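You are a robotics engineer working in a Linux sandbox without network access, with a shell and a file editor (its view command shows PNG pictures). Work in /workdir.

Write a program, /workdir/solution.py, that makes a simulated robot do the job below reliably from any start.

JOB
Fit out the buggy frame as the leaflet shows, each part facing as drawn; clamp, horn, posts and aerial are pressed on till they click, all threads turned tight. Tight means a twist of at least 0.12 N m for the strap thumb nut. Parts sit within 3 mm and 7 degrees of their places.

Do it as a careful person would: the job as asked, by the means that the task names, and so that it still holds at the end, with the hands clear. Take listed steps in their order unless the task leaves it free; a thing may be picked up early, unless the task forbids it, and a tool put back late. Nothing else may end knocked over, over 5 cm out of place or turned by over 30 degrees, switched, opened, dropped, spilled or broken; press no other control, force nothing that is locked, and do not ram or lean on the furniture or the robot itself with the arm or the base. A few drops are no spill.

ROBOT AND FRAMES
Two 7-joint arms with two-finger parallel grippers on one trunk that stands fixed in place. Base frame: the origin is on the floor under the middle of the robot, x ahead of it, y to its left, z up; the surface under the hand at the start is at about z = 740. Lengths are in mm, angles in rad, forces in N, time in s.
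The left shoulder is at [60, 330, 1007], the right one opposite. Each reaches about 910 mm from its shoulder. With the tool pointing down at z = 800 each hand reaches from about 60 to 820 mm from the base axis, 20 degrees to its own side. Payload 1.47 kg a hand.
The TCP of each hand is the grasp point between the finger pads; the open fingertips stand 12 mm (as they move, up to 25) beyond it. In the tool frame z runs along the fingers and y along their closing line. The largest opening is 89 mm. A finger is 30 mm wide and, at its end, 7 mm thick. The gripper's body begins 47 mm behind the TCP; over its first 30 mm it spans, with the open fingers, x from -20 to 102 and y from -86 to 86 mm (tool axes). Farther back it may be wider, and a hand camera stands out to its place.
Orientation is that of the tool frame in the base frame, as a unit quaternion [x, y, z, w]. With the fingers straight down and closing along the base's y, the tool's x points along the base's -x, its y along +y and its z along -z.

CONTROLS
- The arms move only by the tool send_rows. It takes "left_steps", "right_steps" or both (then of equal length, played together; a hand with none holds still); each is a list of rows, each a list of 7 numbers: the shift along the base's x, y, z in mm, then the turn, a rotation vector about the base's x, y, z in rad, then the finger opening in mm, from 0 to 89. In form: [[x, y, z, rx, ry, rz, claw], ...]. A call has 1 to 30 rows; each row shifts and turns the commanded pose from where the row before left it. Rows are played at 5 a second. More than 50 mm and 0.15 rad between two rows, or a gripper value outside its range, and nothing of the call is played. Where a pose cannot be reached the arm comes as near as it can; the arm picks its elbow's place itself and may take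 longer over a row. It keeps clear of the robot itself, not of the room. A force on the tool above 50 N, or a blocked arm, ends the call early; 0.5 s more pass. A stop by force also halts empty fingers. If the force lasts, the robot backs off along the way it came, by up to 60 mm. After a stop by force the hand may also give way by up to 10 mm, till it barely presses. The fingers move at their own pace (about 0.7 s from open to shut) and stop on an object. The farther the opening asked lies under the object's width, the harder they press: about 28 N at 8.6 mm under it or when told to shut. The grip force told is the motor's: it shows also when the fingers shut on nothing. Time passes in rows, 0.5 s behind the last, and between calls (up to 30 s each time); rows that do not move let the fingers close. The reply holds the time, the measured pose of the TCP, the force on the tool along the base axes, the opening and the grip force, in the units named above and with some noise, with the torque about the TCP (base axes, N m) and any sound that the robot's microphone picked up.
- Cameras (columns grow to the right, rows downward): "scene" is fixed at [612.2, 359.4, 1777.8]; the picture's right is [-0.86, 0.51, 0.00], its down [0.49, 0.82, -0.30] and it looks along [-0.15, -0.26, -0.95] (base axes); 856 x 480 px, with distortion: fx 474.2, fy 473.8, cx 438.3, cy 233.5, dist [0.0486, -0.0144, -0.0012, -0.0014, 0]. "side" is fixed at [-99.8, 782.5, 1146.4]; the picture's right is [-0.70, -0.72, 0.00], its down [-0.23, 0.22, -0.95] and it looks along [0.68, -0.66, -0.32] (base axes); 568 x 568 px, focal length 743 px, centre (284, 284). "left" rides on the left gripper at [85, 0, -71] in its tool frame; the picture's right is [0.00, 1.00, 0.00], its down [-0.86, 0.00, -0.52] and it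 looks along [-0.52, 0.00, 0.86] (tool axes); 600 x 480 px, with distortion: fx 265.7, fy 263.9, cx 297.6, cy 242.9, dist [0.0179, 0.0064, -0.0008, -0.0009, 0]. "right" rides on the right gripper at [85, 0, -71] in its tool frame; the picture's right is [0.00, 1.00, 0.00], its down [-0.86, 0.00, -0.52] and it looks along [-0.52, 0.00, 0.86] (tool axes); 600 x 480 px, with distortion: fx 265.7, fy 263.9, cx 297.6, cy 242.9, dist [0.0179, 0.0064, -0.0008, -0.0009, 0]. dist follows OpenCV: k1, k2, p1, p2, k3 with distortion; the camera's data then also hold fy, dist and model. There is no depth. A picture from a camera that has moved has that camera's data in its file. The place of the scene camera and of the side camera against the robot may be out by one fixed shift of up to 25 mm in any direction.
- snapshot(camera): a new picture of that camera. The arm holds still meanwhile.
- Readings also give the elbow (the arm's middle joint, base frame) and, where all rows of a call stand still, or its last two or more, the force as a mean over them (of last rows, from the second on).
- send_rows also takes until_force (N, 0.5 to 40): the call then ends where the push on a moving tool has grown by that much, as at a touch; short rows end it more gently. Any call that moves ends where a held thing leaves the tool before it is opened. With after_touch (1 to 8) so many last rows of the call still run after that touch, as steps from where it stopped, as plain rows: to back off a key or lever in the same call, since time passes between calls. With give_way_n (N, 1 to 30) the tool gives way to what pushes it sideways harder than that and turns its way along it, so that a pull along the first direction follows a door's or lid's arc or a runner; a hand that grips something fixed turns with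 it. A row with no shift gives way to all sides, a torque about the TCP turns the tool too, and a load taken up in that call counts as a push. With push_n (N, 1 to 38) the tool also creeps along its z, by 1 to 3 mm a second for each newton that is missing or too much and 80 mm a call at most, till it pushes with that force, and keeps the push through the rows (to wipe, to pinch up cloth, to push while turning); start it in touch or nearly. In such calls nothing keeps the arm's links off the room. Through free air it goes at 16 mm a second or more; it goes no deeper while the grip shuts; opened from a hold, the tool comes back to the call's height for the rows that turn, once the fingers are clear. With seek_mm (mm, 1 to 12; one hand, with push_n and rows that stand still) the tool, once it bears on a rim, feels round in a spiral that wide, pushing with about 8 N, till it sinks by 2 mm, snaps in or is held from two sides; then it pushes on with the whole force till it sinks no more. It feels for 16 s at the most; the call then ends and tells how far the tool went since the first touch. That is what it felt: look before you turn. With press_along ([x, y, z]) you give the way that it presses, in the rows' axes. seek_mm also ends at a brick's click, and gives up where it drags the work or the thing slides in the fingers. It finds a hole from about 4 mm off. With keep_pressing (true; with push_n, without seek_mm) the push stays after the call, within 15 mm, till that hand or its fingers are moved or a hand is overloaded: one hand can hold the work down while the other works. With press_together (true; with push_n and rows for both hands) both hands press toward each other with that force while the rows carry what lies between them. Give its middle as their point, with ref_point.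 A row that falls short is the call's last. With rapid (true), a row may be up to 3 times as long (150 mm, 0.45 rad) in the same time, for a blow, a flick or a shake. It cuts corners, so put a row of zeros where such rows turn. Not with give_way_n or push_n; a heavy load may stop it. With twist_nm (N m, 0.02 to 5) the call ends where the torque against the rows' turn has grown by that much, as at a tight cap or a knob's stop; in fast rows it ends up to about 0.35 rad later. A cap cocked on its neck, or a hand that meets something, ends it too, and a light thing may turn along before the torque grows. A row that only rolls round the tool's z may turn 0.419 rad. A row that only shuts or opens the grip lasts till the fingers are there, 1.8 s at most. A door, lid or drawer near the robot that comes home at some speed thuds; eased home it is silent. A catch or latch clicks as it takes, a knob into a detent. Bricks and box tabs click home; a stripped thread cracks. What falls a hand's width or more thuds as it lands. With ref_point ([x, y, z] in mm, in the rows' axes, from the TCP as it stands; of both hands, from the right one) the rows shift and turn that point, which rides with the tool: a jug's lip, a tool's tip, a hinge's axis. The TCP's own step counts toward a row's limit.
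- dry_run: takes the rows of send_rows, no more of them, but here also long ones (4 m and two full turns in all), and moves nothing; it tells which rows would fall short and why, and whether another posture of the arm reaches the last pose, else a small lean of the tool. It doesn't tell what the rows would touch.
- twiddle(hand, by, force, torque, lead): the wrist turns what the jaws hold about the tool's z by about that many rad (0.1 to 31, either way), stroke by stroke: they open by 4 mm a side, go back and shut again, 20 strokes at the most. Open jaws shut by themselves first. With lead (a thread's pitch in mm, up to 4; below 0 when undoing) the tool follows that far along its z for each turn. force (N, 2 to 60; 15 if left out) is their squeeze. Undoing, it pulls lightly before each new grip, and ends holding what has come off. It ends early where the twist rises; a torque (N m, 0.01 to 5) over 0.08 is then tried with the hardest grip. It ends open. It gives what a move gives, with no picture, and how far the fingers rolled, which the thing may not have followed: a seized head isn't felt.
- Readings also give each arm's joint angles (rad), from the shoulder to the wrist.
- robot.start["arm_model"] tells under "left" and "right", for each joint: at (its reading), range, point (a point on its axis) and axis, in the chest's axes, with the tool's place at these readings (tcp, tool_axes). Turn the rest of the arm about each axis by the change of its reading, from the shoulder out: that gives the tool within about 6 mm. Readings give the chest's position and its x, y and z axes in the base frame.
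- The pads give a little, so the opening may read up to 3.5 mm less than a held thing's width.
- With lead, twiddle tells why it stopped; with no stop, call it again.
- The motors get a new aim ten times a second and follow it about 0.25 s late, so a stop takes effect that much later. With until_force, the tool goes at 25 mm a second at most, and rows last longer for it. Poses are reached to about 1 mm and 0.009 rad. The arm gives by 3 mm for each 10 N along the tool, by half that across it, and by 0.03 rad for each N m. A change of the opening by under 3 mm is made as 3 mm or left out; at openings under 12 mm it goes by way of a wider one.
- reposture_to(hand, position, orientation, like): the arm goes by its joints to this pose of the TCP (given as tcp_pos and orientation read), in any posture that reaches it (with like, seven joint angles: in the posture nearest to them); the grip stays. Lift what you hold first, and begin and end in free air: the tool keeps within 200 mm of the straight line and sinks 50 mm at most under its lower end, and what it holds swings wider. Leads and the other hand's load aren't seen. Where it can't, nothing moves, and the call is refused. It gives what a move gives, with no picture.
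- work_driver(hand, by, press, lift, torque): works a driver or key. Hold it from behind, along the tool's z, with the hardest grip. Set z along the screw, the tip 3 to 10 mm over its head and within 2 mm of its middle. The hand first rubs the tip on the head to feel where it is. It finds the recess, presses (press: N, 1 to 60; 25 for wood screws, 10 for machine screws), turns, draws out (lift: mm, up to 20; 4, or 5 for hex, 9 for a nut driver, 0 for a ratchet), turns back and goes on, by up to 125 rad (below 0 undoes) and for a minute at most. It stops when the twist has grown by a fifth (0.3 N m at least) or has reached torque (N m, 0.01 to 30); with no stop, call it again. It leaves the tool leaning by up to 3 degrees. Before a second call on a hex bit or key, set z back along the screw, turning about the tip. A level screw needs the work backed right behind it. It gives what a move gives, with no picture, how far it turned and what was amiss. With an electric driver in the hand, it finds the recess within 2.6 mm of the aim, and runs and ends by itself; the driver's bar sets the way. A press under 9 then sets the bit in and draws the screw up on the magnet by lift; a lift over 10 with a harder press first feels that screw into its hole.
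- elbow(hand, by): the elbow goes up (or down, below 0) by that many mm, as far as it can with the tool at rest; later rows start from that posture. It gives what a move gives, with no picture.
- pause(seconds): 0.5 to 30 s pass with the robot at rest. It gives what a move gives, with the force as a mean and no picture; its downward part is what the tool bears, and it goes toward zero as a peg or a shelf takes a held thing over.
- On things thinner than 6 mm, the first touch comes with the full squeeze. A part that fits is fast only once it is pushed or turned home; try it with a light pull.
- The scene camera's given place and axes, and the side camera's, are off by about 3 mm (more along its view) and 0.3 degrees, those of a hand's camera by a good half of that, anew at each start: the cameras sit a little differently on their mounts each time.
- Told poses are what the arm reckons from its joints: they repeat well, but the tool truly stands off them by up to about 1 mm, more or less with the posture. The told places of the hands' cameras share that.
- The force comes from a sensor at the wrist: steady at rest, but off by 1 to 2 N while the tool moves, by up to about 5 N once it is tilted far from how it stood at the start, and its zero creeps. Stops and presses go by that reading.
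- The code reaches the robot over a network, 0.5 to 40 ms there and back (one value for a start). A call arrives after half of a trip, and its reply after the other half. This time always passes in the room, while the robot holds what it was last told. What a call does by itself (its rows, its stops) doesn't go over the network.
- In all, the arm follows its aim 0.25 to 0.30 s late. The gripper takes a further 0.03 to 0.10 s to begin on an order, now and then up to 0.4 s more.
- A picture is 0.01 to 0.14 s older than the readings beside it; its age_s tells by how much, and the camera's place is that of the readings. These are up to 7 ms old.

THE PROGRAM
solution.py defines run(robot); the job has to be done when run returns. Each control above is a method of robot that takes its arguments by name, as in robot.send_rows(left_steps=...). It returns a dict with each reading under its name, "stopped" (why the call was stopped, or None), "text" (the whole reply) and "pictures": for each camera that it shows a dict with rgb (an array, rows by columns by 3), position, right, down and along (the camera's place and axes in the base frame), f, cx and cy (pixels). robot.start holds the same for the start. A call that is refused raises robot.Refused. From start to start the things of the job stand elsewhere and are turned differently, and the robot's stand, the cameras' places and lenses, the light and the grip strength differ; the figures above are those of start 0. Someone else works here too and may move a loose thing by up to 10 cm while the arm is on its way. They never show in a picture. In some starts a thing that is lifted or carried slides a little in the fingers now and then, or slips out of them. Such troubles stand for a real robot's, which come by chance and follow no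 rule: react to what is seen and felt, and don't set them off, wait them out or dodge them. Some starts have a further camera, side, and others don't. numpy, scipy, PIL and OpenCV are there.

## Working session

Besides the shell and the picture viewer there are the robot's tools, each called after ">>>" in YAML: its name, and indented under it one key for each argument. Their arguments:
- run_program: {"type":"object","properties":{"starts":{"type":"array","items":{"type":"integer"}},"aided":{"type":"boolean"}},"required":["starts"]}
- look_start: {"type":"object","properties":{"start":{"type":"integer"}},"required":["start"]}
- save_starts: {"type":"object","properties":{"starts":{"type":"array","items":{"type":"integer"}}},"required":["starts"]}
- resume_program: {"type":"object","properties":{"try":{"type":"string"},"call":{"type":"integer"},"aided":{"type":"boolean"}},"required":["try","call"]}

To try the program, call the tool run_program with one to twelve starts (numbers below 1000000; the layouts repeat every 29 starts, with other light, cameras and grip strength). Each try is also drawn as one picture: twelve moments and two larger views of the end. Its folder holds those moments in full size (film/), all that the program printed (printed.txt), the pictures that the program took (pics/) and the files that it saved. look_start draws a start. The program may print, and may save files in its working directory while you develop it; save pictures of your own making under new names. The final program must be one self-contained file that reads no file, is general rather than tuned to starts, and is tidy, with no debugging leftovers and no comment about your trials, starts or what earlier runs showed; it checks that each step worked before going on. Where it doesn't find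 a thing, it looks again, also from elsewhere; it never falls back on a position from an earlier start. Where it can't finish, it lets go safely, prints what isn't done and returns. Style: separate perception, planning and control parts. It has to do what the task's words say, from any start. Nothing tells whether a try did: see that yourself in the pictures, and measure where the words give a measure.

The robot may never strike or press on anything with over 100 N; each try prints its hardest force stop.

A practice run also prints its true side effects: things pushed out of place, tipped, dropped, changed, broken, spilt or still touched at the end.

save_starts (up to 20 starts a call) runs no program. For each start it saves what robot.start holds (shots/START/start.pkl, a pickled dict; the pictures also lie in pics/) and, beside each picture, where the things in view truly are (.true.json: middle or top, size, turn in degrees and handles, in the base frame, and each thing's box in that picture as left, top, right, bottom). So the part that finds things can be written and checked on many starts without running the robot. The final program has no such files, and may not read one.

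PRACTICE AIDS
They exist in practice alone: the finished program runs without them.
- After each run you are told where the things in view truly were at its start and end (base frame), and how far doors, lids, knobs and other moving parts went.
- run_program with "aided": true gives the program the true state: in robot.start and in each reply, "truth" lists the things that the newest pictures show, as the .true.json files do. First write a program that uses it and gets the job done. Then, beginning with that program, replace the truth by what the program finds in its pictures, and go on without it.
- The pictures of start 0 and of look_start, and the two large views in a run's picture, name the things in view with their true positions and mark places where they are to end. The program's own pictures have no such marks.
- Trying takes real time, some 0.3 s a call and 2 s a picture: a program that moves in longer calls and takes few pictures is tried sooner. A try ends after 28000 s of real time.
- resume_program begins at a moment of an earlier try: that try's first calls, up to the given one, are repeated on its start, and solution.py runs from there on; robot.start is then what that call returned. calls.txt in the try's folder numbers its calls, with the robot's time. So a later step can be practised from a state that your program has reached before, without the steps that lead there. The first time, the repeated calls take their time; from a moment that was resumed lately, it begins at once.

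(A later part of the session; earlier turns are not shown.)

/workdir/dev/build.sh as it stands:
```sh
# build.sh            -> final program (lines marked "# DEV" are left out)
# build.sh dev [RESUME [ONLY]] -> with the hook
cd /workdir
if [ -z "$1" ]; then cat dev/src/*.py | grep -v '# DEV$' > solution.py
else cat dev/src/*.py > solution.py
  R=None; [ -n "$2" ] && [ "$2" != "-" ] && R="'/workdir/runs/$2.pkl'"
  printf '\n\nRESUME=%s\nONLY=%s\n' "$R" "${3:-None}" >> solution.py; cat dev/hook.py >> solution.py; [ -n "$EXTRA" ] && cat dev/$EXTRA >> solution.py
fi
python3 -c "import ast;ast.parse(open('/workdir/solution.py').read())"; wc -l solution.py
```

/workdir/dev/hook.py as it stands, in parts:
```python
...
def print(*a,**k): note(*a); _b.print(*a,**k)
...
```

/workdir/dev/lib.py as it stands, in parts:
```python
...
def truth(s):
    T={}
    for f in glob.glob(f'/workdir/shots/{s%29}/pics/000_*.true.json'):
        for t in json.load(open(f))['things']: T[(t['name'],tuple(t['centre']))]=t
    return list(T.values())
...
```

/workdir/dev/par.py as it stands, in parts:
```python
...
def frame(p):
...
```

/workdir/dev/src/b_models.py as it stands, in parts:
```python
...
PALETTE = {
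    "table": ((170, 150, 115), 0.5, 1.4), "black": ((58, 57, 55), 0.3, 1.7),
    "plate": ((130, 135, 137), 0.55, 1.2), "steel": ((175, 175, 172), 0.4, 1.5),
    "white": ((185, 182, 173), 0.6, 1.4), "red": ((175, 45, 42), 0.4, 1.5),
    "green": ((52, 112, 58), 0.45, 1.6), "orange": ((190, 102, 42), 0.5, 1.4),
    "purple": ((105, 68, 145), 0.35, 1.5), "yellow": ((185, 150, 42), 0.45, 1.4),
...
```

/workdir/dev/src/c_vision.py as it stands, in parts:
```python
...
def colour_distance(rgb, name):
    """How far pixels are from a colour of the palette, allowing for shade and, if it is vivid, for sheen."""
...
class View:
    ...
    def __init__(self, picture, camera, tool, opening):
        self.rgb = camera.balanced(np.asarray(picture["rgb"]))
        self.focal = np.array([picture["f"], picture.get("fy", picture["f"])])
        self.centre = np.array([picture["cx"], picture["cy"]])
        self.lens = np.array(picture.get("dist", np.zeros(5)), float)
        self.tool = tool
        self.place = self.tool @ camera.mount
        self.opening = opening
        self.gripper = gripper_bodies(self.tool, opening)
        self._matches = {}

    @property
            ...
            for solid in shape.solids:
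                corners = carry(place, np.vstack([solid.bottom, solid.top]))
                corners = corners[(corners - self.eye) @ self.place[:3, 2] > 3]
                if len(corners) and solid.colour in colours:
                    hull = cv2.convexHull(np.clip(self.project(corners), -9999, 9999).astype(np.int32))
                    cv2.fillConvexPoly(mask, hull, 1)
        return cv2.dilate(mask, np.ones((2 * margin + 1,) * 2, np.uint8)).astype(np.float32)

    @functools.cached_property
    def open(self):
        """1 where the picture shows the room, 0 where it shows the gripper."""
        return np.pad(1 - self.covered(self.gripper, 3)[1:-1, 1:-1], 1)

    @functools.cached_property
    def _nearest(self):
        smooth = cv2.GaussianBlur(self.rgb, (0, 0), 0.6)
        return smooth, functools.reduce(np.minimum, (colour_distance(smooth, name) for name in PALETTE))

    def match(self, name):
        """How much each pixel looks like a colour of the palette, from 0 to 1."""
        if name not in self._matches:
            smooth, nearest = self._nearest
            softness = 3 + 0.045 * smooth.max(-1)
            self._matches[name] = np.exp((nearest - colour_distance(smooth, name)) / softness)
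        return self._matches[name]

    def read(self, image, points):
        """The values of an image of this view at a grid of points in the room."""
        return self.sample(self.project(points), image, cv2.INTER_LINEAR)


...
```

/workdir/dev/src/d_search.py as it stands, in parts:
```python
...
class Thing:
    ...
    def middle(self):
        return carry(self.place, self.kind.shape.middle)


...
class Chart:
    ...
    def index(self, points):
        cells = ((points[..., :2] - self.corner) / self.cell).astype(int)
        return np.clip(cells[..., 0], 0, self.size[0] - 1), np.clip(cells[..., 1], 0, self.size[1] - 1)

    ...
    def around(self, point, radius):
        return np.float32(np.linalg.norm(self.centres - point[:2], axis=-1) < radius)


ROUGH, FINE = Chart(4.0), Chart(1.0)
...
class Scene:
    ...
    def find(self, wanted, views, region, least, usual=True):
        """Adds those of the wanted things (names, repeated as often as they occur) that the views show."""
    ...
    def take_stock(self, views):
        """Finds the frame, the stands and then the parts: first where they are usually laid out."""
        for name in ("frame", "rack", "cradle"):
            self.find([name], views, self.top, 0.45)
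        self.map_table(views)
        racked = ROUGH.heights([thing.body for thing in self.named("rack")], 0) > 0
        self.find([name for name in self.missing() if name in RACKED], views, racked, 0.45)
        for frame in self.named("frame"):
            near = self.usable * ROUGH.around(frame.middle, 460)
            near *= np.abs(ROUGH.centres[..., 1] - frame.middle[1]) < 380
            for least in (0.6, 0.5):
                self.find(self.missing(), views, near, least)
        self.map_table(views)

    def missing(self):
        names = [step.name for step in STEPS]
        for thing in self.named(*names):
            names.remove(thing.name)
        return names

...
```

```bash
cd /workdir; for r in 016 019 020 021 022; do echo "=== $r"; grep -v '^#[0-9]* *firm\|^$' runs/${r}_start0/log.txt | cut -c1-330 | grep -v '^#[0-9]* frame.*firm' | head -70; done
```

```text
=== 016
#0 #1 #2 #3 #4 #5 #6 #7 #8 #9 #10 #11 missing []
<<stateS call 31 clock 55.4 real 65 cpu 31>>
#12 lying 0.65/0 -0.5 1.8 -0.1 | -0.0 0.0 0.2; 
== servo: right w20 last True t=90.6 [0, 0]
grip 20 20.0 False
down True [ 0.3 -0.1  0.7] [-0.2, 0.0, 0.4]
#16 frame 0.76/530 0.2 0.1 0.1 | -0.0 0.0 -0.1; seated 0.66/77 0.2 0.6 -0.2 | -1.5 0.3 0.4; 
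<<state0 call 48 clock 109.2 real 97 cpu 32>>
#17 lying 0.81/0 -0.9 -1.1 -0.1 | -0.0 -0.0 -2.0; 
== receiver: left w30 last True t=122.2 [0, 0]
grip 30 30.0 False
down True [0.4 0.1 0.4] [-0.1, 0.1, 0.5]
#21 frame 0.67/803 0.3 0.3 -0.1 | 0.0 -0.0 -0.0; seated 0.99/150 0.3 -0.3 -0.0 | 0.6 0.1 0.0; 
<<state1 call 66 clock 140.2 real 119 cpu 33>>
#22 lying 0.65/0 0.6 -0.4 -0.1 | -0.0 -0.0 0.1; 
== controller: left w32 last True t=144.4 [0, 0]
grip 32 31.8 False
down True [ 0.5 -0.1  0.7] [-0.6, -0.1, 0.0]
#27 frame 0.79/713 0.2 0.1 -0.1 | -0.0 -0.0 -0.0; seated 0.85/272 0.2 0.0 -0.2 | -0.2 -0.2 0.2; 
<<state2 call 85 clock 165.2 real 140 cpu 35>>
#28 lying 0.58/0 -0.8 -0.7 -0.1 | -0.0 -0.0 2.9; #29 lying 0.51/0 -0.8 0.6 -0.1 | -0.0 -0.0 -0.7; #30 lying 0.54/0 0.9 -0.2 -0.1 | -0.0 -0.0 0.9; #31 lying 0.49/0 -1.0 0.1 -0.1 | -0.0 -0.0 -1.9; !! motor: no grip on the motor holds good
#32 lying 0.54/0 0.6 -0.3 -0.1 | -0.0 -0.0 1.2; 
== motor: left w36 last True t=195.9 [0, 0]
grip 36 35.9 False
down True [0.4 0.3 6. ] [-0.3, 0.1, -1.2]
sought [ 1.1 -0.5 -1.2] ['stopped', 'text', 'clock', 'left_tcp_pos', 'left_orientation', 'left_contact_force', 'left_mean force', 'left_torque', 'left_opening', 'left_grasp_force', 'left_joint angles', 'left_elbow', 'right_tcp_pos', 'right_orientation', 'right_contact_force', 'right_mean force', 'right_torque', 'right_opening', 
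!! motor: the left hand fell short
#37 #38 studied 0.68/0 3.7 -1.1 0.3 | -0.0 0.0 0.4; #39 lying 0.56/0 -0.6 -1.1 0.1 | 0.0 0.0 -0.2; #40 lying 0.76/0 0.2 1.7 0.2 | 0.0 -0.0 0.2; 
== motor: left w36 last True t=254.7 [0, 0]
grip 36 35.1 False
down True [ 0.7  0.3 -0.8] [-0.2, -0.1, 0.4]
#44 frame 0.87/735 -0.1 0.1 0.1 | 0.0 0.0 -0.0; seated 0.90/126 0.8 -0.8 -0.1 | -0.3 0.0 -0.1; 
<<state3 call 135 clock 271.4 real 223 cpu 39>>
#45 lying 0.76/0 -0.7 -0.3 -0.1 | 0.0 0.0 -0.0; 
== pack: left w46 last True t=274.7 [0, 0]
grip 46 45.9 False
down True [-0.  -0.1 -0.1] [-0.6, 0.1, -1.9]
#49 frame 0.74/508 -0.3 -0.2 -0.2 | -0.0 0.0 -0.1; seated 0.94/384 0.4 0.0 -0.3 | 0.2 -0.1 -0.2; 
<<state4 call 151 clock 293.3 real 242 cpu 40>>
#50 lying 0.77/0 -0.9 0.5 -0.1 | 0.0 0.0 -0.3; 
== horn: left w31.6 last False t=297.6 [0, 67]
grip 31.6 31.8 False
put True [ 0.5  0.1 -0.7]
#53 #54 #55 [(np.float64(0.7111178687564619), array([0.  , 0.4 , 0.92]))]
#56 lying 0.64/0 -1.5 0.0 0.0 | 0.0 -0.0 -2.2; 
== horn: left w13.6 last True t=334.1 [24, 0]
grip 13.6 14.4 False
down True [0.5 0.7 6.1] [-0.9, 0.0, 0.7]
sought [ 0.9 -0.4  6. ] ['stopped', 'text', 'clock', 'left_tcp_pos', 'left_orientation', 'left_contact_force', 'left_mean force', 'left_torque', 'left_opening', 'left_grasp_force', 'left_joint angles', 'left_elbow', 'right_tcp_pos', 'right_orientation', 'right_contact_force', 'right_mean force', 'right_torque', 'right_opening', 
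[call 186 send_rows stopped: stopped in row 4 (left hand): the force on the tool passed its limit at 52 N (the readings are from after the stop); the commanded pose is now the measured one]
pressed [ 1.6 -0.9 -4.5] [-0.1, -0.6, 1.3] ['stopped', 'text', 'clock', 'left_tcp_pos', 'left_orientation', 'left_contact_force', 'left_mean force', 'left_torque', 'left_opening', 'left_grasp_force', 'left_joint angles', 'left_elbow', 'right_tcp_pos', 'right_orientation', 'right_contact_force', 'right_mean force', 'right_torque'
#60 frame 0.65/575 -0.1 0.2 -0.1 | 0.0 -0.0 -0.0; seated 0.37/90 0.9 0.2 0.0 | -0.3 0.2 -1.4; 
<<state5 call 189 clock 371.5 real 315 cpu 44>>
#61 lying 0.85/0 -0.4 -2.4 -0.3 | 0.0 -0.0 0.5; #62 lying 0.69/0 -0.2 1.1 0.0 | 0.0 0.0 0.2; 
== clamp: left w59.6 last True t=387.4 [60, 30]
grip 59.6 59.9 False
down True [-0.1 -0.2  1.2] [0.6, -0.2, 1.1]
pressed [ 1.9  0.4 -9.5] [-14.2, 3.5, 38.0] ['stopped', 'text', 'clock', 'left_tcp_pos', 'left_orientation', 'left_contact_force', 'left_mean force', 'left_torque', 'left_opening', 'left_grasp_force', 'left_joint angles', 'left_elbow', 'right_tcp_pos', 'right_orientation', 'right_contact_force', 'right_mean force', 'right_torque
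!! clamp: the left hand fell short
#67 #68 !! clamp: the clamp is not where it was
#69 #70 #71 #72 #73 #74 #75 #76 !! clamp: the clamp is not where it was
#77 #78 #79 #80 #81 #82     review: nut has moved
#83 #84 #85 #86 #87 #88 #89 #90 !! clamp: the clamp is not found
#91 #92 #93 !! clamp: the clamp is not where it was
#94 #95 #96 #97 #98 #99 #100 #101 #102 #103 #104 #105 #106 #107 !! clamp: the clamp is not found
Traceback (most recent call last):
  File "solution.py", line 1811, in run
    try: _run(robot)
         ~~~~^^^^^^^
  File "solution.py", line 1735, in run
=== 019
#0 lying 0.78/0 -0.9 0.5 -0.1 | -0.0 0.0 -0.2; 
== horn: left w31.6 last False t=297.9 [0, 67]
grip 31.6 31.8 False
put False [ 0.1  0.3 -0.9]
#3 #4 [(np.float64(0.762821655681278), array([0.14, 0.37, 0.92]))]
#5 lying 0.72/0 -0.4 -0.4 -0.0 | 0.0 -0.0 -0.9; 
== horn: left w13.6 last True t=331.6 [23, 0]
grip 13.6 14.1 False
down True [ 0.4 -0.1  2.5] [-0.4, 0.2, 1.0]
on crown [0.5 0.3 0.7]
press [0.0, 0.2, 1.2] heard: snap / stopped in row 21 (left hand): the force on the tool changed by as much as was asked; the commanded pose now lies on the row's line, as far along as the tool got
pressed True [ 5.7 -1.2 -0.3]
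#10 frame 0.53/593 -0.1 0.1 0.0 | 0.0 0.0 0.1; seated 0.88/64 -0.4 -0.7 0.3 | -0.1 -0.7 2.0; TRUE servo horn [84.2 28.2 51.1] tilt 0 yaw -87.0
<<state5 call 194 clock 365.4 real 72 cpu 6>>
#11 lying 0.65/0 -0.3 -0.9 -0.0 | 0.0 0.0 0.9; 
== clamp: left w59.6 last True t=370.3 [60, 30]
grip 59.6 59.9 False
down True [-0.4  0.3  1.6] [0.7, -0.1, 1.1]
on crown [0.4 0.1 1.4]
press [-0.9, -0.3, 0.0] heard: snap / stopped in row 17 (left hand): the force on the tool changed by as much as was asked; the commanded pose now lies on the row's line, as far along as the tool got
pressed True [0.9 0.3 0.1]
#17 frame 0.78/278 2.7 -0.5 0.0 | -0.0 -0.0 -0.4; seated 0.69/80 -0.8 0.7 -0.3 | -0.5 -0.4 1.1; TRUE motor clamp [-66.8  38.8  26.7] tilt 0 yaw 90.0
<<state6 call 220 clock 405.6 real 114 cpu 7>>
#18 lying 0.91/0 -0.9 -0.8 -0.1 | 0.0 -0.0 -0.1; 
== buffer: left w40.8 last True t=409.1 [0, 0]
grip 40.8 40.7 False
down True [ 0.1 -0.6 29.6] [-0.5, -0.3, 1.2]
[call 238 send_rows stopped: stopped in row 4 (left hand): it sank and bears again, or is held from two sides; the commanded pose is now the measured one]
seek 1.4 [582.7 -58.6 795.9] the left tool went since the first touch: [-5.6, -4.1, -5.9] / stopped in row 4 (left hand): it sank and bears again, or is held from two sides; the commanded pose is now the measured one
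paused 0.5 [583.1 -58.8 795.9]
sought [-4.8 -5.  23. ]
#24 frame 0.00/0 1.6 48.9 6.0 | -0.0 -0.0 -0.0; seated 0.00/0 0.9 0.6 5.3 | -0.0 -0.0 -0.0; TRUE front buffer [132.   -4.5  36.1] tilt 27 yaw -96.0
<<state7 call 242 clock 436.4 real 148 cpu 8>>
#25 lying 0.93/0 0.5 -1.3 0.0 | -0.0 0.0 -0.7; 
== strap: left w7.2 last True t=440.1 [0, 0]
grip 7.2 8.1 False
down False [ 1.3  0.3 -2.7] [-0.3, -0.2, 0.1]
#29 frame 1.00/50 -20.1 -0.0 53.3 | 0.0 -0.0 -0.4; seated 1.00/36 44.3 -0.8 87.7 | -0.0 -0.0 -0.2; TRUE drive pack [ -0.8 -66.5  31.5] tilt 0 yaw 90.0
<<state8 call 258 clock 457.1 real 165 cpu 10>>
#30 lying 0.87/0 -1.0 0.0 -0.1 | 0.0 -0.0 -0.0; 
== brace: left w7.0 last True t=459.9 [0, 0]
grip 7.0 8.1 False
#32 frame 0.00/0 -0.3 32.9 152.9 | -0.0 0.0 0.0; #33 !! brace: the frame was not where it had been
!! brace: the left hand fell short
!! brace: the left hand fell short
!! brace: the left hand fell short
!! brace: the left hand fell short
!! brace: the left hand fell short
Traceback (most recent call last):
  File "solution.py", line 1862, in run
    try: _run(robot)
         ~~~~^^^^^^^
  File "solution.py", line 1781, in run
    job.fit(step)
    ~~~~~~~^^^^^^
  File "solution.py", line 1858, in _hfit
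    _fit(self,step); _done.append(i); _checkpoint(self,i)
    ~~~~^^^^^^^^^^^
  File "solution.py", line 1774, in fit
    raise Mishap(f"the {step.name} could not be fitted")
<run_path>.Mishap: the brace could not be fitted
=== 020
#0 lying 0.90/0 -0.8 -1.1 -0.1 | -0.0 -0.0 -0.1; 
== buffer: left w40.8 last True t=409.4 [0, 0]
grip 40.8 40.7 False
down True [ 0.8 -0.   0.5] [-0.5, -0.3, 0.5]
#4 frame 0.58/461 0.2 1.1 -0.1 | -0.0 0.0 0.1; seated 0.89/166 0.6 -0.6 0.2 | 0.1 0.0 -0.3; TRUE front buffer [189.3   1.2  13.3] tilt 0 yaw -91.0
<<state7 call 236 clock 431.1 real 119 cpu 2>>
#5 lying 0.93/0 0.5 -1.1 -0.1 | 0.0 0.0 -0.7; 
== strap: left w7.2 last True t=434.7 [0, 0]
grip 7.2 8.1 False
down True [0.7 0.3 0.7] [-0.4, 0.1, 1.0]
#10 frame 0.70/413 0.3 0.0 -0.0 | -0.0 0.1 -0.0; seated 0.80/249 0.4 -0.1 0.3 | 0.1 -0.1 -0.1; TRUE pack strap [ -0.8 -36.9  36.2] tilt 0 yaw -91.0
<<state8 call 254 clock 453.3 real 143 cpu 3>>
#11 lying 0.87/0 -1.2 0.0 -0.1 | 0.0 -0.0 -0.1; 
== brace: left w7.0 last True t=455.6 [0, 0]
grip 7.0 8.1 False
down True [ 0.1 -0.9  0.9] [-0.7, -0.2, 0.9]
#15 frame 0.75/362 0.3 -0.2 -0.0 | -0.0 -0.0 0.1; seated 1.00/147 0.3 -0.8 0.5 | 0.1 -0.2 0.3; TRUE buffer brace [186.    0.1  30. ] tilt 0 yaw -91.0
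<<state9 call 271 clock 479.7 real 172 cpu 4>>
#16 lying 0.91/0 -0.3 0.7 -0.0 | -0.0 0.0 0.4; 
== nut: left w21.8 last True t=482.3 [0, 0]
grip 21.8 20.7 False
down True [-0.2 -0.4  5.5] [-0.8, 0.0, 0.9]
twiddled [-1.9  0.1  4.4] fingers rolled: 19.548 / strokes: 7
[call 286 twiddle stopped: the twist at the wrist rose to the torque asked for]
twiddled [-2.9  0.7  4. ] fingers rolled: 17.994 / strokes: 8 / stopped: the twist at the wrist rose to the torque asked for
#20 frame 0.78/269 -3.3 1.0 -0.2 | 0.0 0.0 -1.0; seated 1.00/77 0.1 -0.3 0.0 | -0.0 0.3 -0.8; TRUE strap thumb nut [ 78.3 -38.   38.9] tilt 0 yaw -122.0
<<state10 call 289 clock 639.3 real 397 cpu 5>>
#21 lying 0.91/0 0.2 -0.2 -0.1 | -0.0 0.0 0.4; 
== nut: right w21.8 last False t=650.1 [10, 10]
grip 21.8 21.5 False
put False [-0.3 -0.1 -0.2]
#24 #25 [(np.float64(0.8355954057531488), array([0., 0., 1.]))]
#26 lying 0.90/0 -0.4 0.6 -0.1 | -0.0 0.0 0.5; 
== nut: left w21.8 last True t=691.5 [0, 0]
grip 21.8 21.1 False
down True [0.6 0.1 7.4] [-0.6, 0.1, -0.3]
twiddled [0.9 0.4 8.4] fingers rolled: 17.802 / strokes: 7
twiddled [-0.2  0.4  7.9] fingers rolled: 18.85 / strokes: 7
[call 327 twiddle stopped: the twist at the wrist rose to the torque asked for]
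twiddled [-0.4  0.1  8.1] fingers rolled: 3.211 / strokes: 4 / stopped: the twist at the wrist rose to the torque asked for
#30 frame 0.72/508 -0.1 -0.6 0.2 | 0.1 -0.0 -0.0; seated 1.00/50 -0.1 0.3 0.0 | -0.2 -0.1 -0.0; TRUE strap thumb nut [-77.6 -37.3  38.9] tilt 0 yaw -163.0
<<state11 call 330 clock 865.4 real 699 cpu 9>>
#31 #32 studied 0.50/0 -0.6 0.1 -0.0 | -0.0 0.0 0.1; #33 lying 0.47/0 0.0 -0.3 -0.0 | -0.0 -0.0 0.1; 
== tall stay: left w5 last True t=888.5 [30, 30]
!! tall stay: the fingers missed the tall stay
#34 #35 #36 studied 0.58/0 -4.8 -1.8 8.7 | -0.5 0.1 0.1; #37 lying 0.53/0 -4.8 -0.7 -0.0 | 0.0 0.0 0.1; 
== tall stay: left w5 last True t=918.5 [30, 30]
!! tall stay: the fingers missed the tall stay
#38 #39 #40 studied 0.59/0 -2.2 -0.1 0.0 | -0.0 0.0 0.2; #41 !! tall stay: the tall stay is not where it was
#42 #43 #44 studied 0.61/0 -1.9 -0.1 -0.0 | -0.0 0.0 0.2; #45 !! tall stay: the tall stay is not where it was
#46 #47 #48 studied 0.57/0 -1.8 -0.3 0.0 | -0.0 0.0 0.2; #49 !! tall stay: the tall stay is not where it was
#50 #51 #52 studied 0.58/0 -4.7 -1.9 8.2 | -0.4 0.4 0.3; #53 lying 0.49/0 -3.1 -0.4 -0.0 | 0.0 0.0 0.2; 
== tall stay: left w5 last True t=1022.6 [30, 30]
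!! tall stay: the fingers missed the tall stay
Traceback (most recent call last):
  File "solution.py", line 1863, in run
    try: _run(robot)
         ~~~~^^^^^^^
  File "solution.py", line 1781, in run
    job.fit(step)
    ~~~~~~~^^^^^^
  File "solution.py", line 1859, in _hfit
    _fit(self,step); _done.append(i); _checkpoint(self,i)
    ~~~~^^^^^^^^^^^
  File "solution.py", line 1774, in fit
    raise Mishap(f"the {step.name} could not be fitted")
<run_path>.Mishap: the tall stay could not be fitted
=== 021
#0 lying 0.52/0 -2.0 -0.4 -0.0 | -0.0 0.0 0.2; #1 lying 0.92/0 1.9 0.2 0.0 | -0.0 -0.0 0.1; #2 lying 0.44/0 -1.6 -0.1 -0.0 | -0.0 0.0 0.1; #3 lying 0.88/0 2.1 0.3 0.0 | -0.0 -0.0 -0.3; !! tall stay: no grip on the tall stay holds good
#4 lying 0.49/0 -0.6 -0.4 -0.0 | -0.0 0.0 -0.1; 
== tall stay: left w5 last True t=943.0 [30, 30]
grip 5 4.8 False
down True [ 0.6 -0.4  8.6] [-0.7, 0.0, 0.8]
[call 361 send_rows stopped: stopped in row 4 (left hand): it sank and bears again, or is held from two sides; the commanded pose is now the measured one]
seek 1.6 [584.5 232.8 831.3] the left tool went since the first touch: [-1.3, 0.7, -7.9] / stopped in row 4 (left hand): it sank and bears again, or is held from two sides; the commanded pose is now the measured one
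paused 1.4 [584.5 232.8 831.3]
sought [-0.6  0.3  0.4]
#8 frame 0.52/415 -0.3 -0.2 -0.4 | 0.1 -0.1 -0.0; seated 0.73/174 -0.4 0.8 0.0 | -0.3 -1.0 0.1; TRUE tall blue damper stay [-129.     1.    55.7] tilt 0 yaw 88.0
<<state12 call 365 clock 967.0 real 648 cpu 9>>
!! short stay: the left hand fell short
!! short stay: the left hand fell short
!! short stay: the left hand fell short
!! short stay: the left hand fell short
!! short stay: the left hand fell short
!! short stay: the left hand fell short
Traceback (most recent call last):
  File "solution.py", line 1866, in run
    try: _run(robot)
         ~~~~^^^^^^^
  File "solution.py", line 1784, in run
    job.fit(step)
    ~~~~~~~^^^^^^
  File "solution.py", line 1862, in _hfit
    _fit(self,step); _done.append(i); _checkpoint(self,i)
    ~~~~^^^^^^^^^^^
  File "solution.py", line 1777, in fit
    raise Mishap(f"the {step.name} could not be fitted")
<run_path>.Mishap: the short stay could not be fitted
=== 022
#0 lying 0.94/0 -0.1 0.5 0.0 | -0.0 -0.0 -0.1; 
== short stay: right w5 last True t=974.0 [0, 0]
grip 5 4.8 False
down True [-0.3 -0.1  8.9] [-0.7, 0.7, 0.0]
[call 380 send_rows stopped: stopped in row 4 (right hand): it sank and bears again, or is held from two sides; the commanded pose is now the measured one]
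seek 0.5 [577.1 -25.5 810.4] the right tool went since the first touch: [-0.3, -0.5, -6.9] / stopped in row 4 (right hand): it sank and bears again, or is held from two sides; the commanded pose is now the measured one
paused 0.2 [577.2 -25.4 810.4]
sought [-0.8  0.1  1.8]
#4 frame 0.81/416 0.8 -0.2 -0.0 | -0.1 0.0 0.1; seated 1.00/123 -0.3 0.2 0.2 | -0.1 0.2 -0.2; TRUE short red damper stay [127.8  -0.9  49.7] tilt 0 yaw 88.0
<<state13 call 384 clock 996.2 real 109 cpu 2>>
#5 lying 0.85/0 -0.1 0.6 0.0 | -0.0 0.0 0.3; 
== post: right w6.9 last True t=999.5 [0, 0]
grip 6.9 6.7 False
down True [-0.1 -0.   4.2] [0.2, 0.5, 0.5]
press [-2.8, 0.3, 4.0] heard: snap / stopped in row 20 (right hand): the force on the tool changed by as much as was asked; the commanded pose now lies on the row's line, as far along as the tool got
ease 4.0 0.5 [607.2 -83.  811.2]
pressed True [3.6 1.2 0.3]
#9 frame 0.71/159 3.5 2.1 -0.0 | 0.1 0.0 0.7; seated 0.85/79 1.0 -0.1 0.1 | -0.4 0.6 0.2; TRUE body post [187.7  28.7  57.9] tilt 0 yaw 16.0
<<state14 call 404 clock 1027.2 real 146 cpu 3>>
#10 lying 0.86/0 -0.2 0.2 -0.0 | 0.0 0.0 0.6; 
== post: right w6.9 last True t=1029.6 [0, 0]
grip 6.9 6.7 False
down True [ 0.1 -0.3  3.8] [-0.2, -0.1, 0.3]
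press [-2.9, -0.6, 2.6] heard: snap / stopped in row 19 (right hand): the force on the tool changed by as much as was asked; the commanded pose now lies on the row's line, as far along as the tool got
pressed True [3.1 1.2 1.3]
#14 frame 0.76/235 3.1 1.5 -0.1 | -0.1 0.0 1.0; seated 0.98/85 0.6 -1.9 0.4 | 0.5 0.2 -0.5; TRUE body post [185.3 -28.2  57.8] tilt 0 yaw 47.0
<<state15 call 421 clock 1052.7 real 180 cpu 4>>
#15 lying 0.89/0 -0.1 -0.8 0.0 | -0.1 -0.0 -0.3; 
== aerial: right w3 last True t=1054.8 [20, 20]
grip 3 3.3 False
down True [0.3 0.3 2.7] [0.0, 0.8, 1.0]
press [-1.7, -1.2, 1.1] heard: snap / stopped in row 23 (right hand): the force on the tool changed by as much as was asked; the commanded pose now lies on the row's line, as far along as the tool got
pressed True [ 3.6  3.4 -2.1]
#21 frame 0.69/424 3.9 1.3 -0.0 | -0.0 -0.0 0.8; seated 0.71/28 0.0 -0.3 0.0 | -0.2 -0.3 0.1; TRUE steering servo [72.6 36.3 26.5] tilt 0 yaw -89.0
<<state16 call 442 clock 1080.4 real 222 cpu 5>>
```

```bash
cd /workdir; tail -c 600 solution.py | head -5; grep -n "^ONLY\|^RESUME" solution.py; (for i in $(seq 1 200); do echo "$(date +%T) $(free -m | awk '/Mem/{print $3}') $(ps -eo pcpu,rss,comm --sort=-pcpu | sed -n 2,7p | tr -s ' ' | tr '\n' ';')"; sleep 5; done > out/monitor.txt 2>&1 &)
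```

```text
aw=d['parked'],d['claw']
Job.survey=_hsurvey
_fit=Job.fit
def _hfit(self,step):
    i=[k for k,s in enumerate(STEPS) if s is step][0]
1788:RESUME=None
1789:ONLY=[]
```

>>> run_program:
  starts: [59,34,38,68,41]
  aided: true

```text
start 59: the program ran to its end; ended at 88 s after 33 calls; force stops 0; side effects: none; picture: runs/024_start59/film.png
truly, at the start (base frame, mm): buggy motor middle [833.0, 365.0, 758.0], turned 89.0 degrees; speed controller middle [370.0, 271.0, 751.0], turned -37.0 degrees; receiver middle [437.0, 260.0, 749.0], turned 170.0 degrees; steering servo middle [360.0, -138.0, 762.0], turned -55.0 degrees; drive pack middle [389.0, 171.0, 751.0], turned -28.0 degrees; pack strap middle [444.0, -62.0, 749.0], turned -84.0 degrees; front buffer middle [544.0, 280.0, 749.0], turned -97.0 degrees; buffer brace middle [364.0, -25.0, 748.0], turned 67.0 degrees; short red damper stay middle [640.0, -199.0, 767.0], turned -92.0 degrees; tall blue damper stay middle [639.0, -255.0, 774.0], turned -92.0 degrees; motor clamp middle [459.0, 364.0, 748.0], turned -150.0 degrees; strap thumb nut middle [358.0, -245.0, 746.0], turned 149.0 degrees; body post middle [528.0, -194.0, 778.0], turned -92.0 degrees; strap thumb nut middle [777.0, -207.0, 746.0], turned 180.0 degrees; body post middle [527.0, -254.0, 778.0], turned -92.0 degrees; servo horn middle [376.0, 55.0, 746.0], turned 135.0 degrees
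truly, at the end (base frame, mm): buggy motor middle [833.0, 365.0, 758.0], turned 89.0 degrees; speed controller middle [370.0, 271.0, 751.0], turned -37.0 degrees; receiver middle [437.0, 260.0, 749.0], turned 170.0 degrees; steering servo middle [360.0, -138.0, 762.0], turned -55.0 degrees; drive pack middle [389.0, 171.0, 751.0], turned -28.0 degrees; pack strap middle [444.0, -62.0, 749.0], turned -84.0 degrees; front buffer middle [544.0, 280.0, 749.0], turned -97.0 degrees; buffer brace middle [364.0, -25.0, 748.0], turned 67.0 degrees; short red damper stay middle [640.0, -199.0, 767.0], turned -92.0 degrees; tall blue damper stay middle [639.0, -255.0, 774.0], turned -92.0 degrees; motor clamp middle [459.0, 364.0, 748.0], turned -150.0 degrees; strap thumb nut middle [358.0, -245.0, 746.0], turned 149.0 degrees; body post middle [528.0, -194.0, 778.0], turned -92.0 degrees; strap thumb nut middle [777.0, -207.0, 746.0], turned 180.0 degrees; body post middle [527.0, -254.0, 778.0], turned -92.0 degrees; servo horn middle [376.0, 55.0, 746.0], turned 135.0 degrees

start 34: the program ran to its end; ended at 85 s after 31 calls; force stops 0; side effects: none; picture: runs/024_start34/film.png
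truly, at the start (base frame, mm): buggy motor middle [485.0, 250.0, 758.0], turned -53.0 degrees; speed controller middle [746.0, 294.0, 751.0], turned 60.0 degrees; receiver middle [424.0, 166.0, 749.0], turned -30.0 degrees; steering servo middle [359.0, -273.0, 762.0], turned -166.0 degrees; drive pack middle [344.0, 150.0, 751.0], turned -76.0 degrees; pack strap middle [444.0, -103.0, 749.0], turned -93.0 degrees; front buffer middle [491.0, 330.0, 749.0], turned 85.0 degrees; buffer brace middle [359.0, -111.0, 748.0], turned 144.0 degrees; short red damper stay middle [650.0, -253.0, 767.0], turned -90.0 degrees; tall blue damper stay middle [650.0, -309.0, 774.0], turned -90.0 degrees; motor clamp middle [443.0, 82.0, 748.0], turned 23.0 degrees; strap thumb nut middle [340.0, 34.0, 746.0], turned -115.0 degrees; body post middle [538.0, -251.0, 778.0], turned -90.0 degrees; strap thumb nut middle [428.0, -251.0, 746.0], turned -65.0 degrees; body post middle [538.0, -311.0, 778.0], turned -90.0 degrees; servo horn middle [567.0, -219.0, 746.0], turned -1.0 degrees
truly, at the end (base frame, mm): buggy motor middle [485.0, 250.0, 758.0], turned -53.0 degrees; speed controller middle [746.0, 294.0, 751.0], turned 60.0 degrees; receiver middle [424.0, 166.0, 749.0], turned -30.0 degrees; steering servo middle [359.0, -273.0, 762.0], turned -166.0 degrees; drive pack middle [344.0, 150.0, 751.0], turned -76.0 degrees; pack strap middle [444.0, -103.0, 749.0], turned -93.0 degrees; front buffer middle [491.0, 330.0, 749.0], turned 85.0 degrees; buffer brace middle [359.0, -111.0, 748.0], turned 144.0 degrees; short red damper stay middle [650.0, -253.0, 767.0], turned -90.0 degrees; tall blue damper stay middle [650.0, -309.0, 774.0], turned -90.0 degrees; motor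 clamp middle [443.0, 82.0, 748.0], turned 23.0 degrees; strap thumb nut middle [340.0, 34.0, 746.0], turned -115.0 degrees; body post middle [538.0, -251.0, 778.0], turned -90.0 degrees; strap thumb nut middle [428.0, -251.0, 746.0], turned -65.0 degrees; body post middle [538.0, -311.0, 778.0], turned -90.0 degrees; servo horn middle [567.0, -219.0, 746.0], turned -1.0 degrees

start 38: the program ran to its end; ended at 96 s after 38 calls; force stops 0; side effects: none; picture: runs/024_start38/film.png
truly, at the start (base frame, mm): buggy motor middle [757.0, 236.0, 758.0], turned -9.0 degrees; speed controller middle [493.0, 347.0, 751.0], turned -124.0 degrees; receiver middle [349.0, 83.0, 749.0], turned -17.0 degrees; steering servo middle [373.0, -279.0, 762.0], turned 154.0 degrees; drive pack middle [423.0, 96.0, 751.0], turned -95.0 degrees; pack strap middle [451.0, -110.0, 749.0], turned -95.0 degrees; front buffer middle [569.0, 278.0, 749.0], turned 178.0 degrees; buffer brace middle [378.0, -37.0, 748.0], turned 45.0 degrees; short red damper stay middle [641.0, -241.0, 767.0], turned -91.0 degrees; tall blue damper stay middle [640.0, -297.0, 774.0], turned -91.0 degrees; motor clamp middle [425.0, 263.0, 748.0], turned 116.0 degrees; strap thumb nut middle [435.0, -425.0, 746.0], turned -160.0 degrees; body post middle [530.0, -237.0, 778.0], turned -91.0 degrees; strap thumb nut middle [569.0, -350.0, 746.0], turned -135.0 degrees; body post middle [528.0, -297.0, 778.0], turned -91.0 degrees; servo horn middle [500.0, -369.0, 746.0], turned -54.0 degrees
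truly, at the end (base frame, mm): buggy motor middle [757.0, 236.0, 758.0], turned -9.0 degrees; speed controller middle [493.0, 347.0, 751.0], turned -124.0 degrees; receiver middle [349.0, 83.0, 749.0], turned -17.0 degrees; steering servo middle [373.0, -279.0, 762.0], turned 154.0 degrees; drive pack middle [423.0, 96.0, 751.0], turned -95.0 degrees; pack strap middle [451.0, -110.0, 749.0], turned -95.0 degrees; front buffer middle [569.0, 278.0, 749.0], turned 178.0 degrees; buffer brace middle [378.0, -37.0, 748.0], turned 45.0 degrees; short red damper stay middle [641.0, -241.0, 767.0], turned -91.0 degrees; tall blue damper stay middle [640.0, -297.0, 774.0], turned -91.0 degrees; motor clamp middle [425.0, 263.0, 748.0], turned 116.0 degrees; strap thumb nut middle [435.0, -425.0, 746.0], turned -160.0 degrees; body post middle [530.0, -237.0, 778.0], turned -91.0 degrees; strap thumb nut middle [569.0, -350.0, 746.0], turned -135.0 degrees; body post middle [528.0, -297.0, 778.0], turned -91.0 degrees; servo horn middle [500.0, -369.0, 746.0], turned -54.0 degrees

start 68: the program ran to its end; ended at 94 s after 34 calls; force stops 0; side effects: none; picture: runs/024_start68/film.png
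truly, at the start (base frame, mm): buggy motor middle [759.0, 246.0, 758.0], turned 57.0 degrees; speed controller middle [549.0, 410.0, 751.0], turned -2.0 degrees; receiver middle [425.0, 240.0, 749.0], turned 165.0 degrees; steering servo middle [393.0, 77.0, 762.0], turned -102.0 degrees; drive pack middle [462.0, 131.0, 751.0], turned -82.0 degrees; pack strap middle [485.0, -48.0, 749.0], turned -89.0 degrees; front buffer middle [435.0, 339.0, 749.0], turned -135.0 degrees; buffer brace middle [401.0, -20.0, 748.0], turned -177.0 degrees; short red damper stay middle [726.0, -209.0, 767.0], turned -97.0 degrees; tall blue damper stay middle [720.0, -265.0, 774.0], turned -97.0 degrees; motor clamp middle [558.0, 316.0, 748.0], turned -47.0 degrees; strap thumb nut middle [456.0, -243.0, 746.0], turned -178.0 degrees; body post middle [615.0, -194.0, 778.0], turned -97.0 degrees; strap thumb nut middle [417.0, -173.0, 746.0], turned -58.0 degrees; body post middle [608.0, -254.0, 778.0], turned -97.0 degrees; servo horn middle [753.0, -24.0, 746.0], turned -95.0 degrees
truly, at the end (base frame, mm): buggy motor middle [759.0, 246.0, 758.0], turned 57.0 degrees; speed controller middle [549.0, 410.0, 751.0], turned -2.0 degrees; receiver middle [425.0, 240.0, 749.0], turned 165.0 degrees; steering servo middle [393.0, 77.0, 762.0], turned -102.0 degrees; drive pack middle [462.0, 131.0, 751.0], turned -82.0 degrees; pack strap middle [485.0, -48.0, 749.0], turned -89.0 degrees; front buffer middle [435.0, 339.0, 749.0], turned -135.0 degrees; buffer brace middle [401.0, -20.0, 748.0], turned -177.0 degrees; short red damper stay middle [726.0, -209.0, 767.0], turned -97.0 degrees; tall blue damper stay middle [720.0, -265.0, 774.0], turned -97.0 degrees; motor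 clamp middle [558.0, 316.0, 748.0], turned -47.0 degrees; strap thumb nut middle [456.0, -243.0, 746.0], turned -178.0 degrees; body post middle [615.0, -194.0, 778.0], turned -97.0 degrees; strap thumb nut middle [417.0, -173.0, 746.0], turned -58.0 degrees; body post middle [608.0, -254.0, 778.0], turned -97.0 degrees; servo horn middle [753.0, -24.0, 746.0], turned -95.0 degrees

start 41: the program ran to its end; ended at 90 s after 33 calls; force stops 0; side effects: none; picture: runs/024_start41/film.png
truly, at the start (base frame, mm): buggy motor middle [651.0, 294.0, 758.0], turned -171.0 degrees; speed controller middle [681.0, 213.0, 751.0], turned 76.0 degrees; receiver middle [439.0, 233.0, 749.0], turned 86.0 degrees; steering servo middle [310.0, -287.0, 762.0], turned -136.0 degrees; drive pack middle [293.0, 98.0, 751.0], turned -81.0 degrees; pack strap middle [344.0, -78.0, 749.0], turned -84.0 degrees; front buffer middle [411.0, 161.0, 749.0], turned -83.0 degrees; buffer brace middle [270.0, -81.0, 748.0], turned 3.0 degrees; short red damper stay middle [559.0, -291.0, 767.0], turned -91.0 degrees; tall blue damper stay middle [558.0, -347.0, 774.0], turned -91.0 degrees; motor clamp middle [296.0, 255.0, 748.0], turned 102.0 degrees; strap thumb nut middle [238.0, -392.0, 746.0], turned -74.0 degrees; body post middle [447.0, -287.0, 778.0], turned -91.0 degrees; strap thumb nut middle [635.0, -331.0, 746.0], turned 75.0 degrees; body post middle [446.0, -347.0, 778.0], turned -91.0 degrees; servo horn middle [247.0, -239.0, 746.0], turned -137.0 degrees
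truly, at the end (base frame, mm): buggy motor middle [651.0, 294.0, 758.0], turned -171.0 degrees; speed controller middle [681.0, 213.0, 751.0], turned 76.0 degrees; receiver middle [439.0, 233.0, 749.0], turned 86.0 degrees; steering servo middle [310.0, -287.0, 762.0], turned -136.0 degrees; drive pack middle [293.0, 98.0, 751.0], turned -81.0 degrees; pack strap middle [344.0, -78.0, 749.0], turned -84.0 degrees; front buffer middle [411.0, 161.0, 749.0], turned -83.0 degrees; buffer brace middle [270.0, -81.0, 748.0], turned 3.0 degrees; short red damper stay middle [559.0, -291.0, 767.0], turned -91.0 degrees; tall blue damper stay middle [558.0, -347.0, 774.0], turned -91.0 degrees; motor clamp middle [296.0, 255.0, 748.0], turned 102.0 degrees; strap thumb nut middle [238.0, -392.0, 746.0], turned -74.0 degrees; body post middle [447.0, -287.0, 778.0], turned -91.0 degrees; strap thumb nut middle [635.0, -331.0, 746.0], turned 75.0 degrees; body post middle [446.0, -347.0, 778.0], turned -91.0 degrees; servo horn middle [247.0, -239.0, 746.0], turned -137.0 degrees
```

```bash
cd /workdir; head -50 out/monitor.txt | cut -c1-200 | awk 'NR%3==1'; for s in 59 34 38 68 41; do tail -2 runs/024_start$s/log.txt | cut -c1-200; done
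```

```text
22:00:28 278  0.6 16540 python3.13; 0.2 13808 process_api; 0.2 0 kswapd0; 0.0 0 kworker/1:1H-kblockd; 0.0 1116 memfd:sealed-a9; 0.0 0 kworker/0:1-events;
22:00:43 279  0.6 16540 python3.13; 0.2 13808 process_api; 0.2 0 kswapd0; 0.0 0 kworker/1:1H-kblockd; 0.0 1100 memfd:sealed-a9; 0.0 0 kworker/0:1-cgroup_pidlist_destroy;
22:00:58 533 86.3 126308 python3.13;66.6 126076 python3.13; 5.8 16512 python3.13; 5.7 16392 python3.13; 5.2 16496 python3.13; 0.6 16540 python3.13;
22:01:13 859 10.6 127408 python3.13; 5.0 147012 python3.13; 4.3 147064 python3.13; 3.2 138064 python3.13; 3.2 137964 python3.13; 0.9 14696 python3.13;
22:01:28 952  4.8 202820 python3.13; 4.1 146864 python3.13; 2.6 160344 python3.13; 2.6 163884 python3.13; 2.6 160448 python3.13; 0.6 16540 python3.13;
22:01:44 1726 23.7 375044 python3.13;19.7 350572 python3.13;14.6 340320 python3.13;14.3 338232 python3.13; 3.6 182448 python3.13; 0.6 16540 python3.13;
22:01:59 2105 27.3 435080 python3.13;24.5 426928 python3.13;21.2 409260 python3.13;20.9 380980 python3.13;14.5 330168 python3.13; 0.6 16540 python3.13;
22:02:14 2297 29.2 460056 python3.13;27.6 457484 python3.13;24.8 448644 python3.13;24.4 457500 python3.13;21.4 398428 python3.13; 0.6 16540 python3.13;
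22:02:29 2379 30.9 467820 python3.13;29.7 465560 python3.13;27.3 461184 python3.13;26.9 465900 python3.13;24.8 457588 python3.13; 0.6 16540 python3.13;
22:02:45 2177 31.5 404664 python3.13;30.2 277880 python3.13;29.5 467884 python3.13;28.8 468012 python3.13;27.2 466092 python3.13; 0.6 16540 python3.13;
22:03:00 645 27.3 335160 python3.13; 0.6 16540 python3.13; 0.3 0 kdamond.0; 0.2 17832 process_api; 0.2 0 kswapd0; 0.2 15616 python3.13;
#0 #1 #2 #3 #4 #5 #6 #7 #8 #9 #10 #11 missing []
<<stateS call 32 clock 57.3 real 101 cpu 29>>
#0 #1 #2 #3 #4 #5 #6 #7 #8 #9 #10 #11 missing []
<<stateS call 30 clock 53.4 real 97 cpu 31>>
#0 #1 #2 #3 #4 #5 #6 #7 #8 #9 #10 #11 missing ['nut']
<<stateS call 36 clock 59.3 real 96 cpu 29>>
#0 #1 #2 #3 #4 #5 #6 #7 #8 #9 #10 #11 missing []
<<stateS call 33 clock 57.9 real 104 cpu 31>>
#0 #1 #2 #3 #4 #5 #6 #7 #8 #9 #10 #11 missing []
<<stateS call 32 clock 56.9 real 104 cpu 34>>
```

```bash
cd /workdir; python3 - <<'E'
import re
p='dev/src/c_vision.py'; s=open(p).read()
a=s.index("    @functools.cached_property\n    def _nearest"); b=s.index("    def read(self, image, points)")
s=s[:a]+'''    @functools.cached_property
    def _matches(self):
        smooth = cv2.GaussianBlur(self.rgb, (0, 0), 0.6)
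        distances = [colour_distance(smooth, name) for name in PALETTE]
        nearest, softness = functools.reduce(np.minimum, distances), 3 + 0.045 * smooth.max(-1)
        return {name: np.uint8(255 * np.exp((nearest - distance) / softness))
                for name, distance in zip(PALETTE, distances)}

    def match(self, name):
        """How much each pixel looks like a colour of the palette, from 0 to 1."""
        return self._matches[name] * np.float32(1 / 255)

'''+s[b:]
s=s.replace("        self._matches = {}\n","")
open(p,'w').write(s)
p='dev/src/d_search.py'; s=open(p).read()
s=s.replace('''            near = self.usable * ROUGH.around(frame.middle, 460)
            near *= np.abs(ROUGH.centres[..., 1] - frame.middle[1]) < 380
            for least in (0.6, 0.5):
                self.find(self.missing(), views, near, least)
''','''            near = self.usable * ROUGH.around(frame.middle, 460)
            near *= np.abs(ROUGH.centres[..., 1] - frame.middle[1]) < 380
            for region, least in ((near, 0.6), (self.usable, 0.65), (near, 0.5)):
                self.find(self.missing(), views, region, least)
''')
open(p,'w').write(s)
E
cat dev/t2.py; python3 - <<'E'
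import sys; sys.path.insert(0,'dev')
from lib import *
import collections
for s in range(29):
    T=truth(s); n=collections.Counter(t['name'] for t in T)
    st=[t for t in T if 'stay' in t['name']]
    print(s,len(T),' '.join(f"{t['name'].split()[-1][:4]}({t['centre'][0]:.0f},{t['centre'][1]:.0f})" for t in T if t['centre'][0]>740 or t['centre'][0]<300 or abs(t['centre'][1])>400))
E
```

```text
from lib import *
ims=[]
for s in [int(a) for a in sys.argv[2:]]:
    st,views,cams=load_survey(s); T=truth(s); t0=time.time()
    sc=Scene(views,740.); sc.take_stock(views)
    print(s,round(time.time()-t0),'missing',sc.missing(),'|'.join(f'{t.name} {t.score:.2f} {off_truth(t,T)}' for t in sc.things if t.score<0.6 or (t.name in TRUE and float(off_truth(t,T))>4)))
    H=ROUGH.heights(sc.bodies(),740.)
    im=np.dstack([np.clip((sc.unknown-740)*1.+80*(sc.unknown>740),0,255),sc.bare*80+sc.top*40,np.clip((H-740)*3+100*(H>740),0,255)]).astype(np.uint8)
    ims.append(im[::-1,::-1])
    pickle.dump(sc.__dict__|{'things':[(t.name,t.place,t.score) for t in sc.things]},open(f'out/scene{s%29}.pkl','wb'))
while len(ims)%4: ims.append(ims[0]*0)
cv2.imwrite(f'out/m{sys.argv[1]}.png',np.vstack([np.hstack(ims[i:i+4]) for i in range(0,len(ims),4)]))
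0 16 moto(557,420) cont(462,416) nut(771,-178)
1 16 moto(833,365) nut(777,-207)
2 16 moto(835,135) stay(661,-438) post(549,-432)
3 16 rece(293,73) serv(290,-114) brac(298,-18) nut(771,-198)
4 16 nut(783,-350) horn(753,-248)
5 16 cont(746,294)
6 16 moto(766,420) stay(807,-220) stay(809,-276)
7 16 moto(475,410) cont(559,428) stay(750,-153) stay(750,-209) horn(874,-267)
8 16 rece(822,99) serv(464,-426)
9 16 moto(757,237) nut(436,-425)
10 16 moto(759,245) cont(549,410) horn(753,-24)
11 16 moto(758,212) stay(744,-371) stay(744,-427) clam(753,115) nut(433,-418) post(632,-428)
12 16 pack(293,98) brac(270,-81) clam(296,255) nut(238,-392) horn(247,-239)
13 16 horn(290,-176)
14 16 rece(242,59) pack(287,204) stra(243,-165) brac(296,-18) nut(272,-307)
15 16 cont(417,447) horn(763,-254)
16 16 clam(795,235) nut(296,-77)
17 16 moto(808,160) rece(293,67) serv(713,-451) stay(600,-409) nut(549,-460) nut(299,-83) post(488,-411)
18 16 moto(832,233) nut(791,-291)
19 16 rece(244,-3) serv(292,-213) brac(286,-115) clam(273,221) nut(293,-300) nut(512,-401)
20 16 cont(808,191)
21 16 moto(746,202) nut(813,-290)
22 16 rece(249,-156) serv(280,-386) brac(267,-245) stay(563,-429) nut(329,-468) post(451,-432)
23 16 moto(489,420) cont(794,336) horn(784,-263)
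24 16 moto(837,334) stay(748,-243) stay(762,-297) nut(880,-225)
25 16 serv(257,-160) pack(280,32) brac(319,-439) nut(265,-296)
26 16 serv(276,-122) pack(278,1) brac(286,164) nut(291,-222) horn(296,-323)
27 16 serv(269,-390) pack(294,11) brac(256,-271) stay(561,-420) clam(298,166) nut(324,-453) post(449,-416)
28 16 serv(230,-244) pack(278,191) brac(260,-108) nut(294,-187)
```

```bash
cd /workdir; bash dev/build.sh dev - '[]'; (for i in $(seq 1 60); do echo "$(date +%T) $(free -m | awk '/Mem/{print $3}') $(ps -eo pcpu,rss,comm --sort=-pcpu | sed -n 2,4p | tr -s ' ' | tr '\n' ';')"; sleep 5; done > out/monitor2.txt 2>&1 &)
```

```text
1867 solution.py
```

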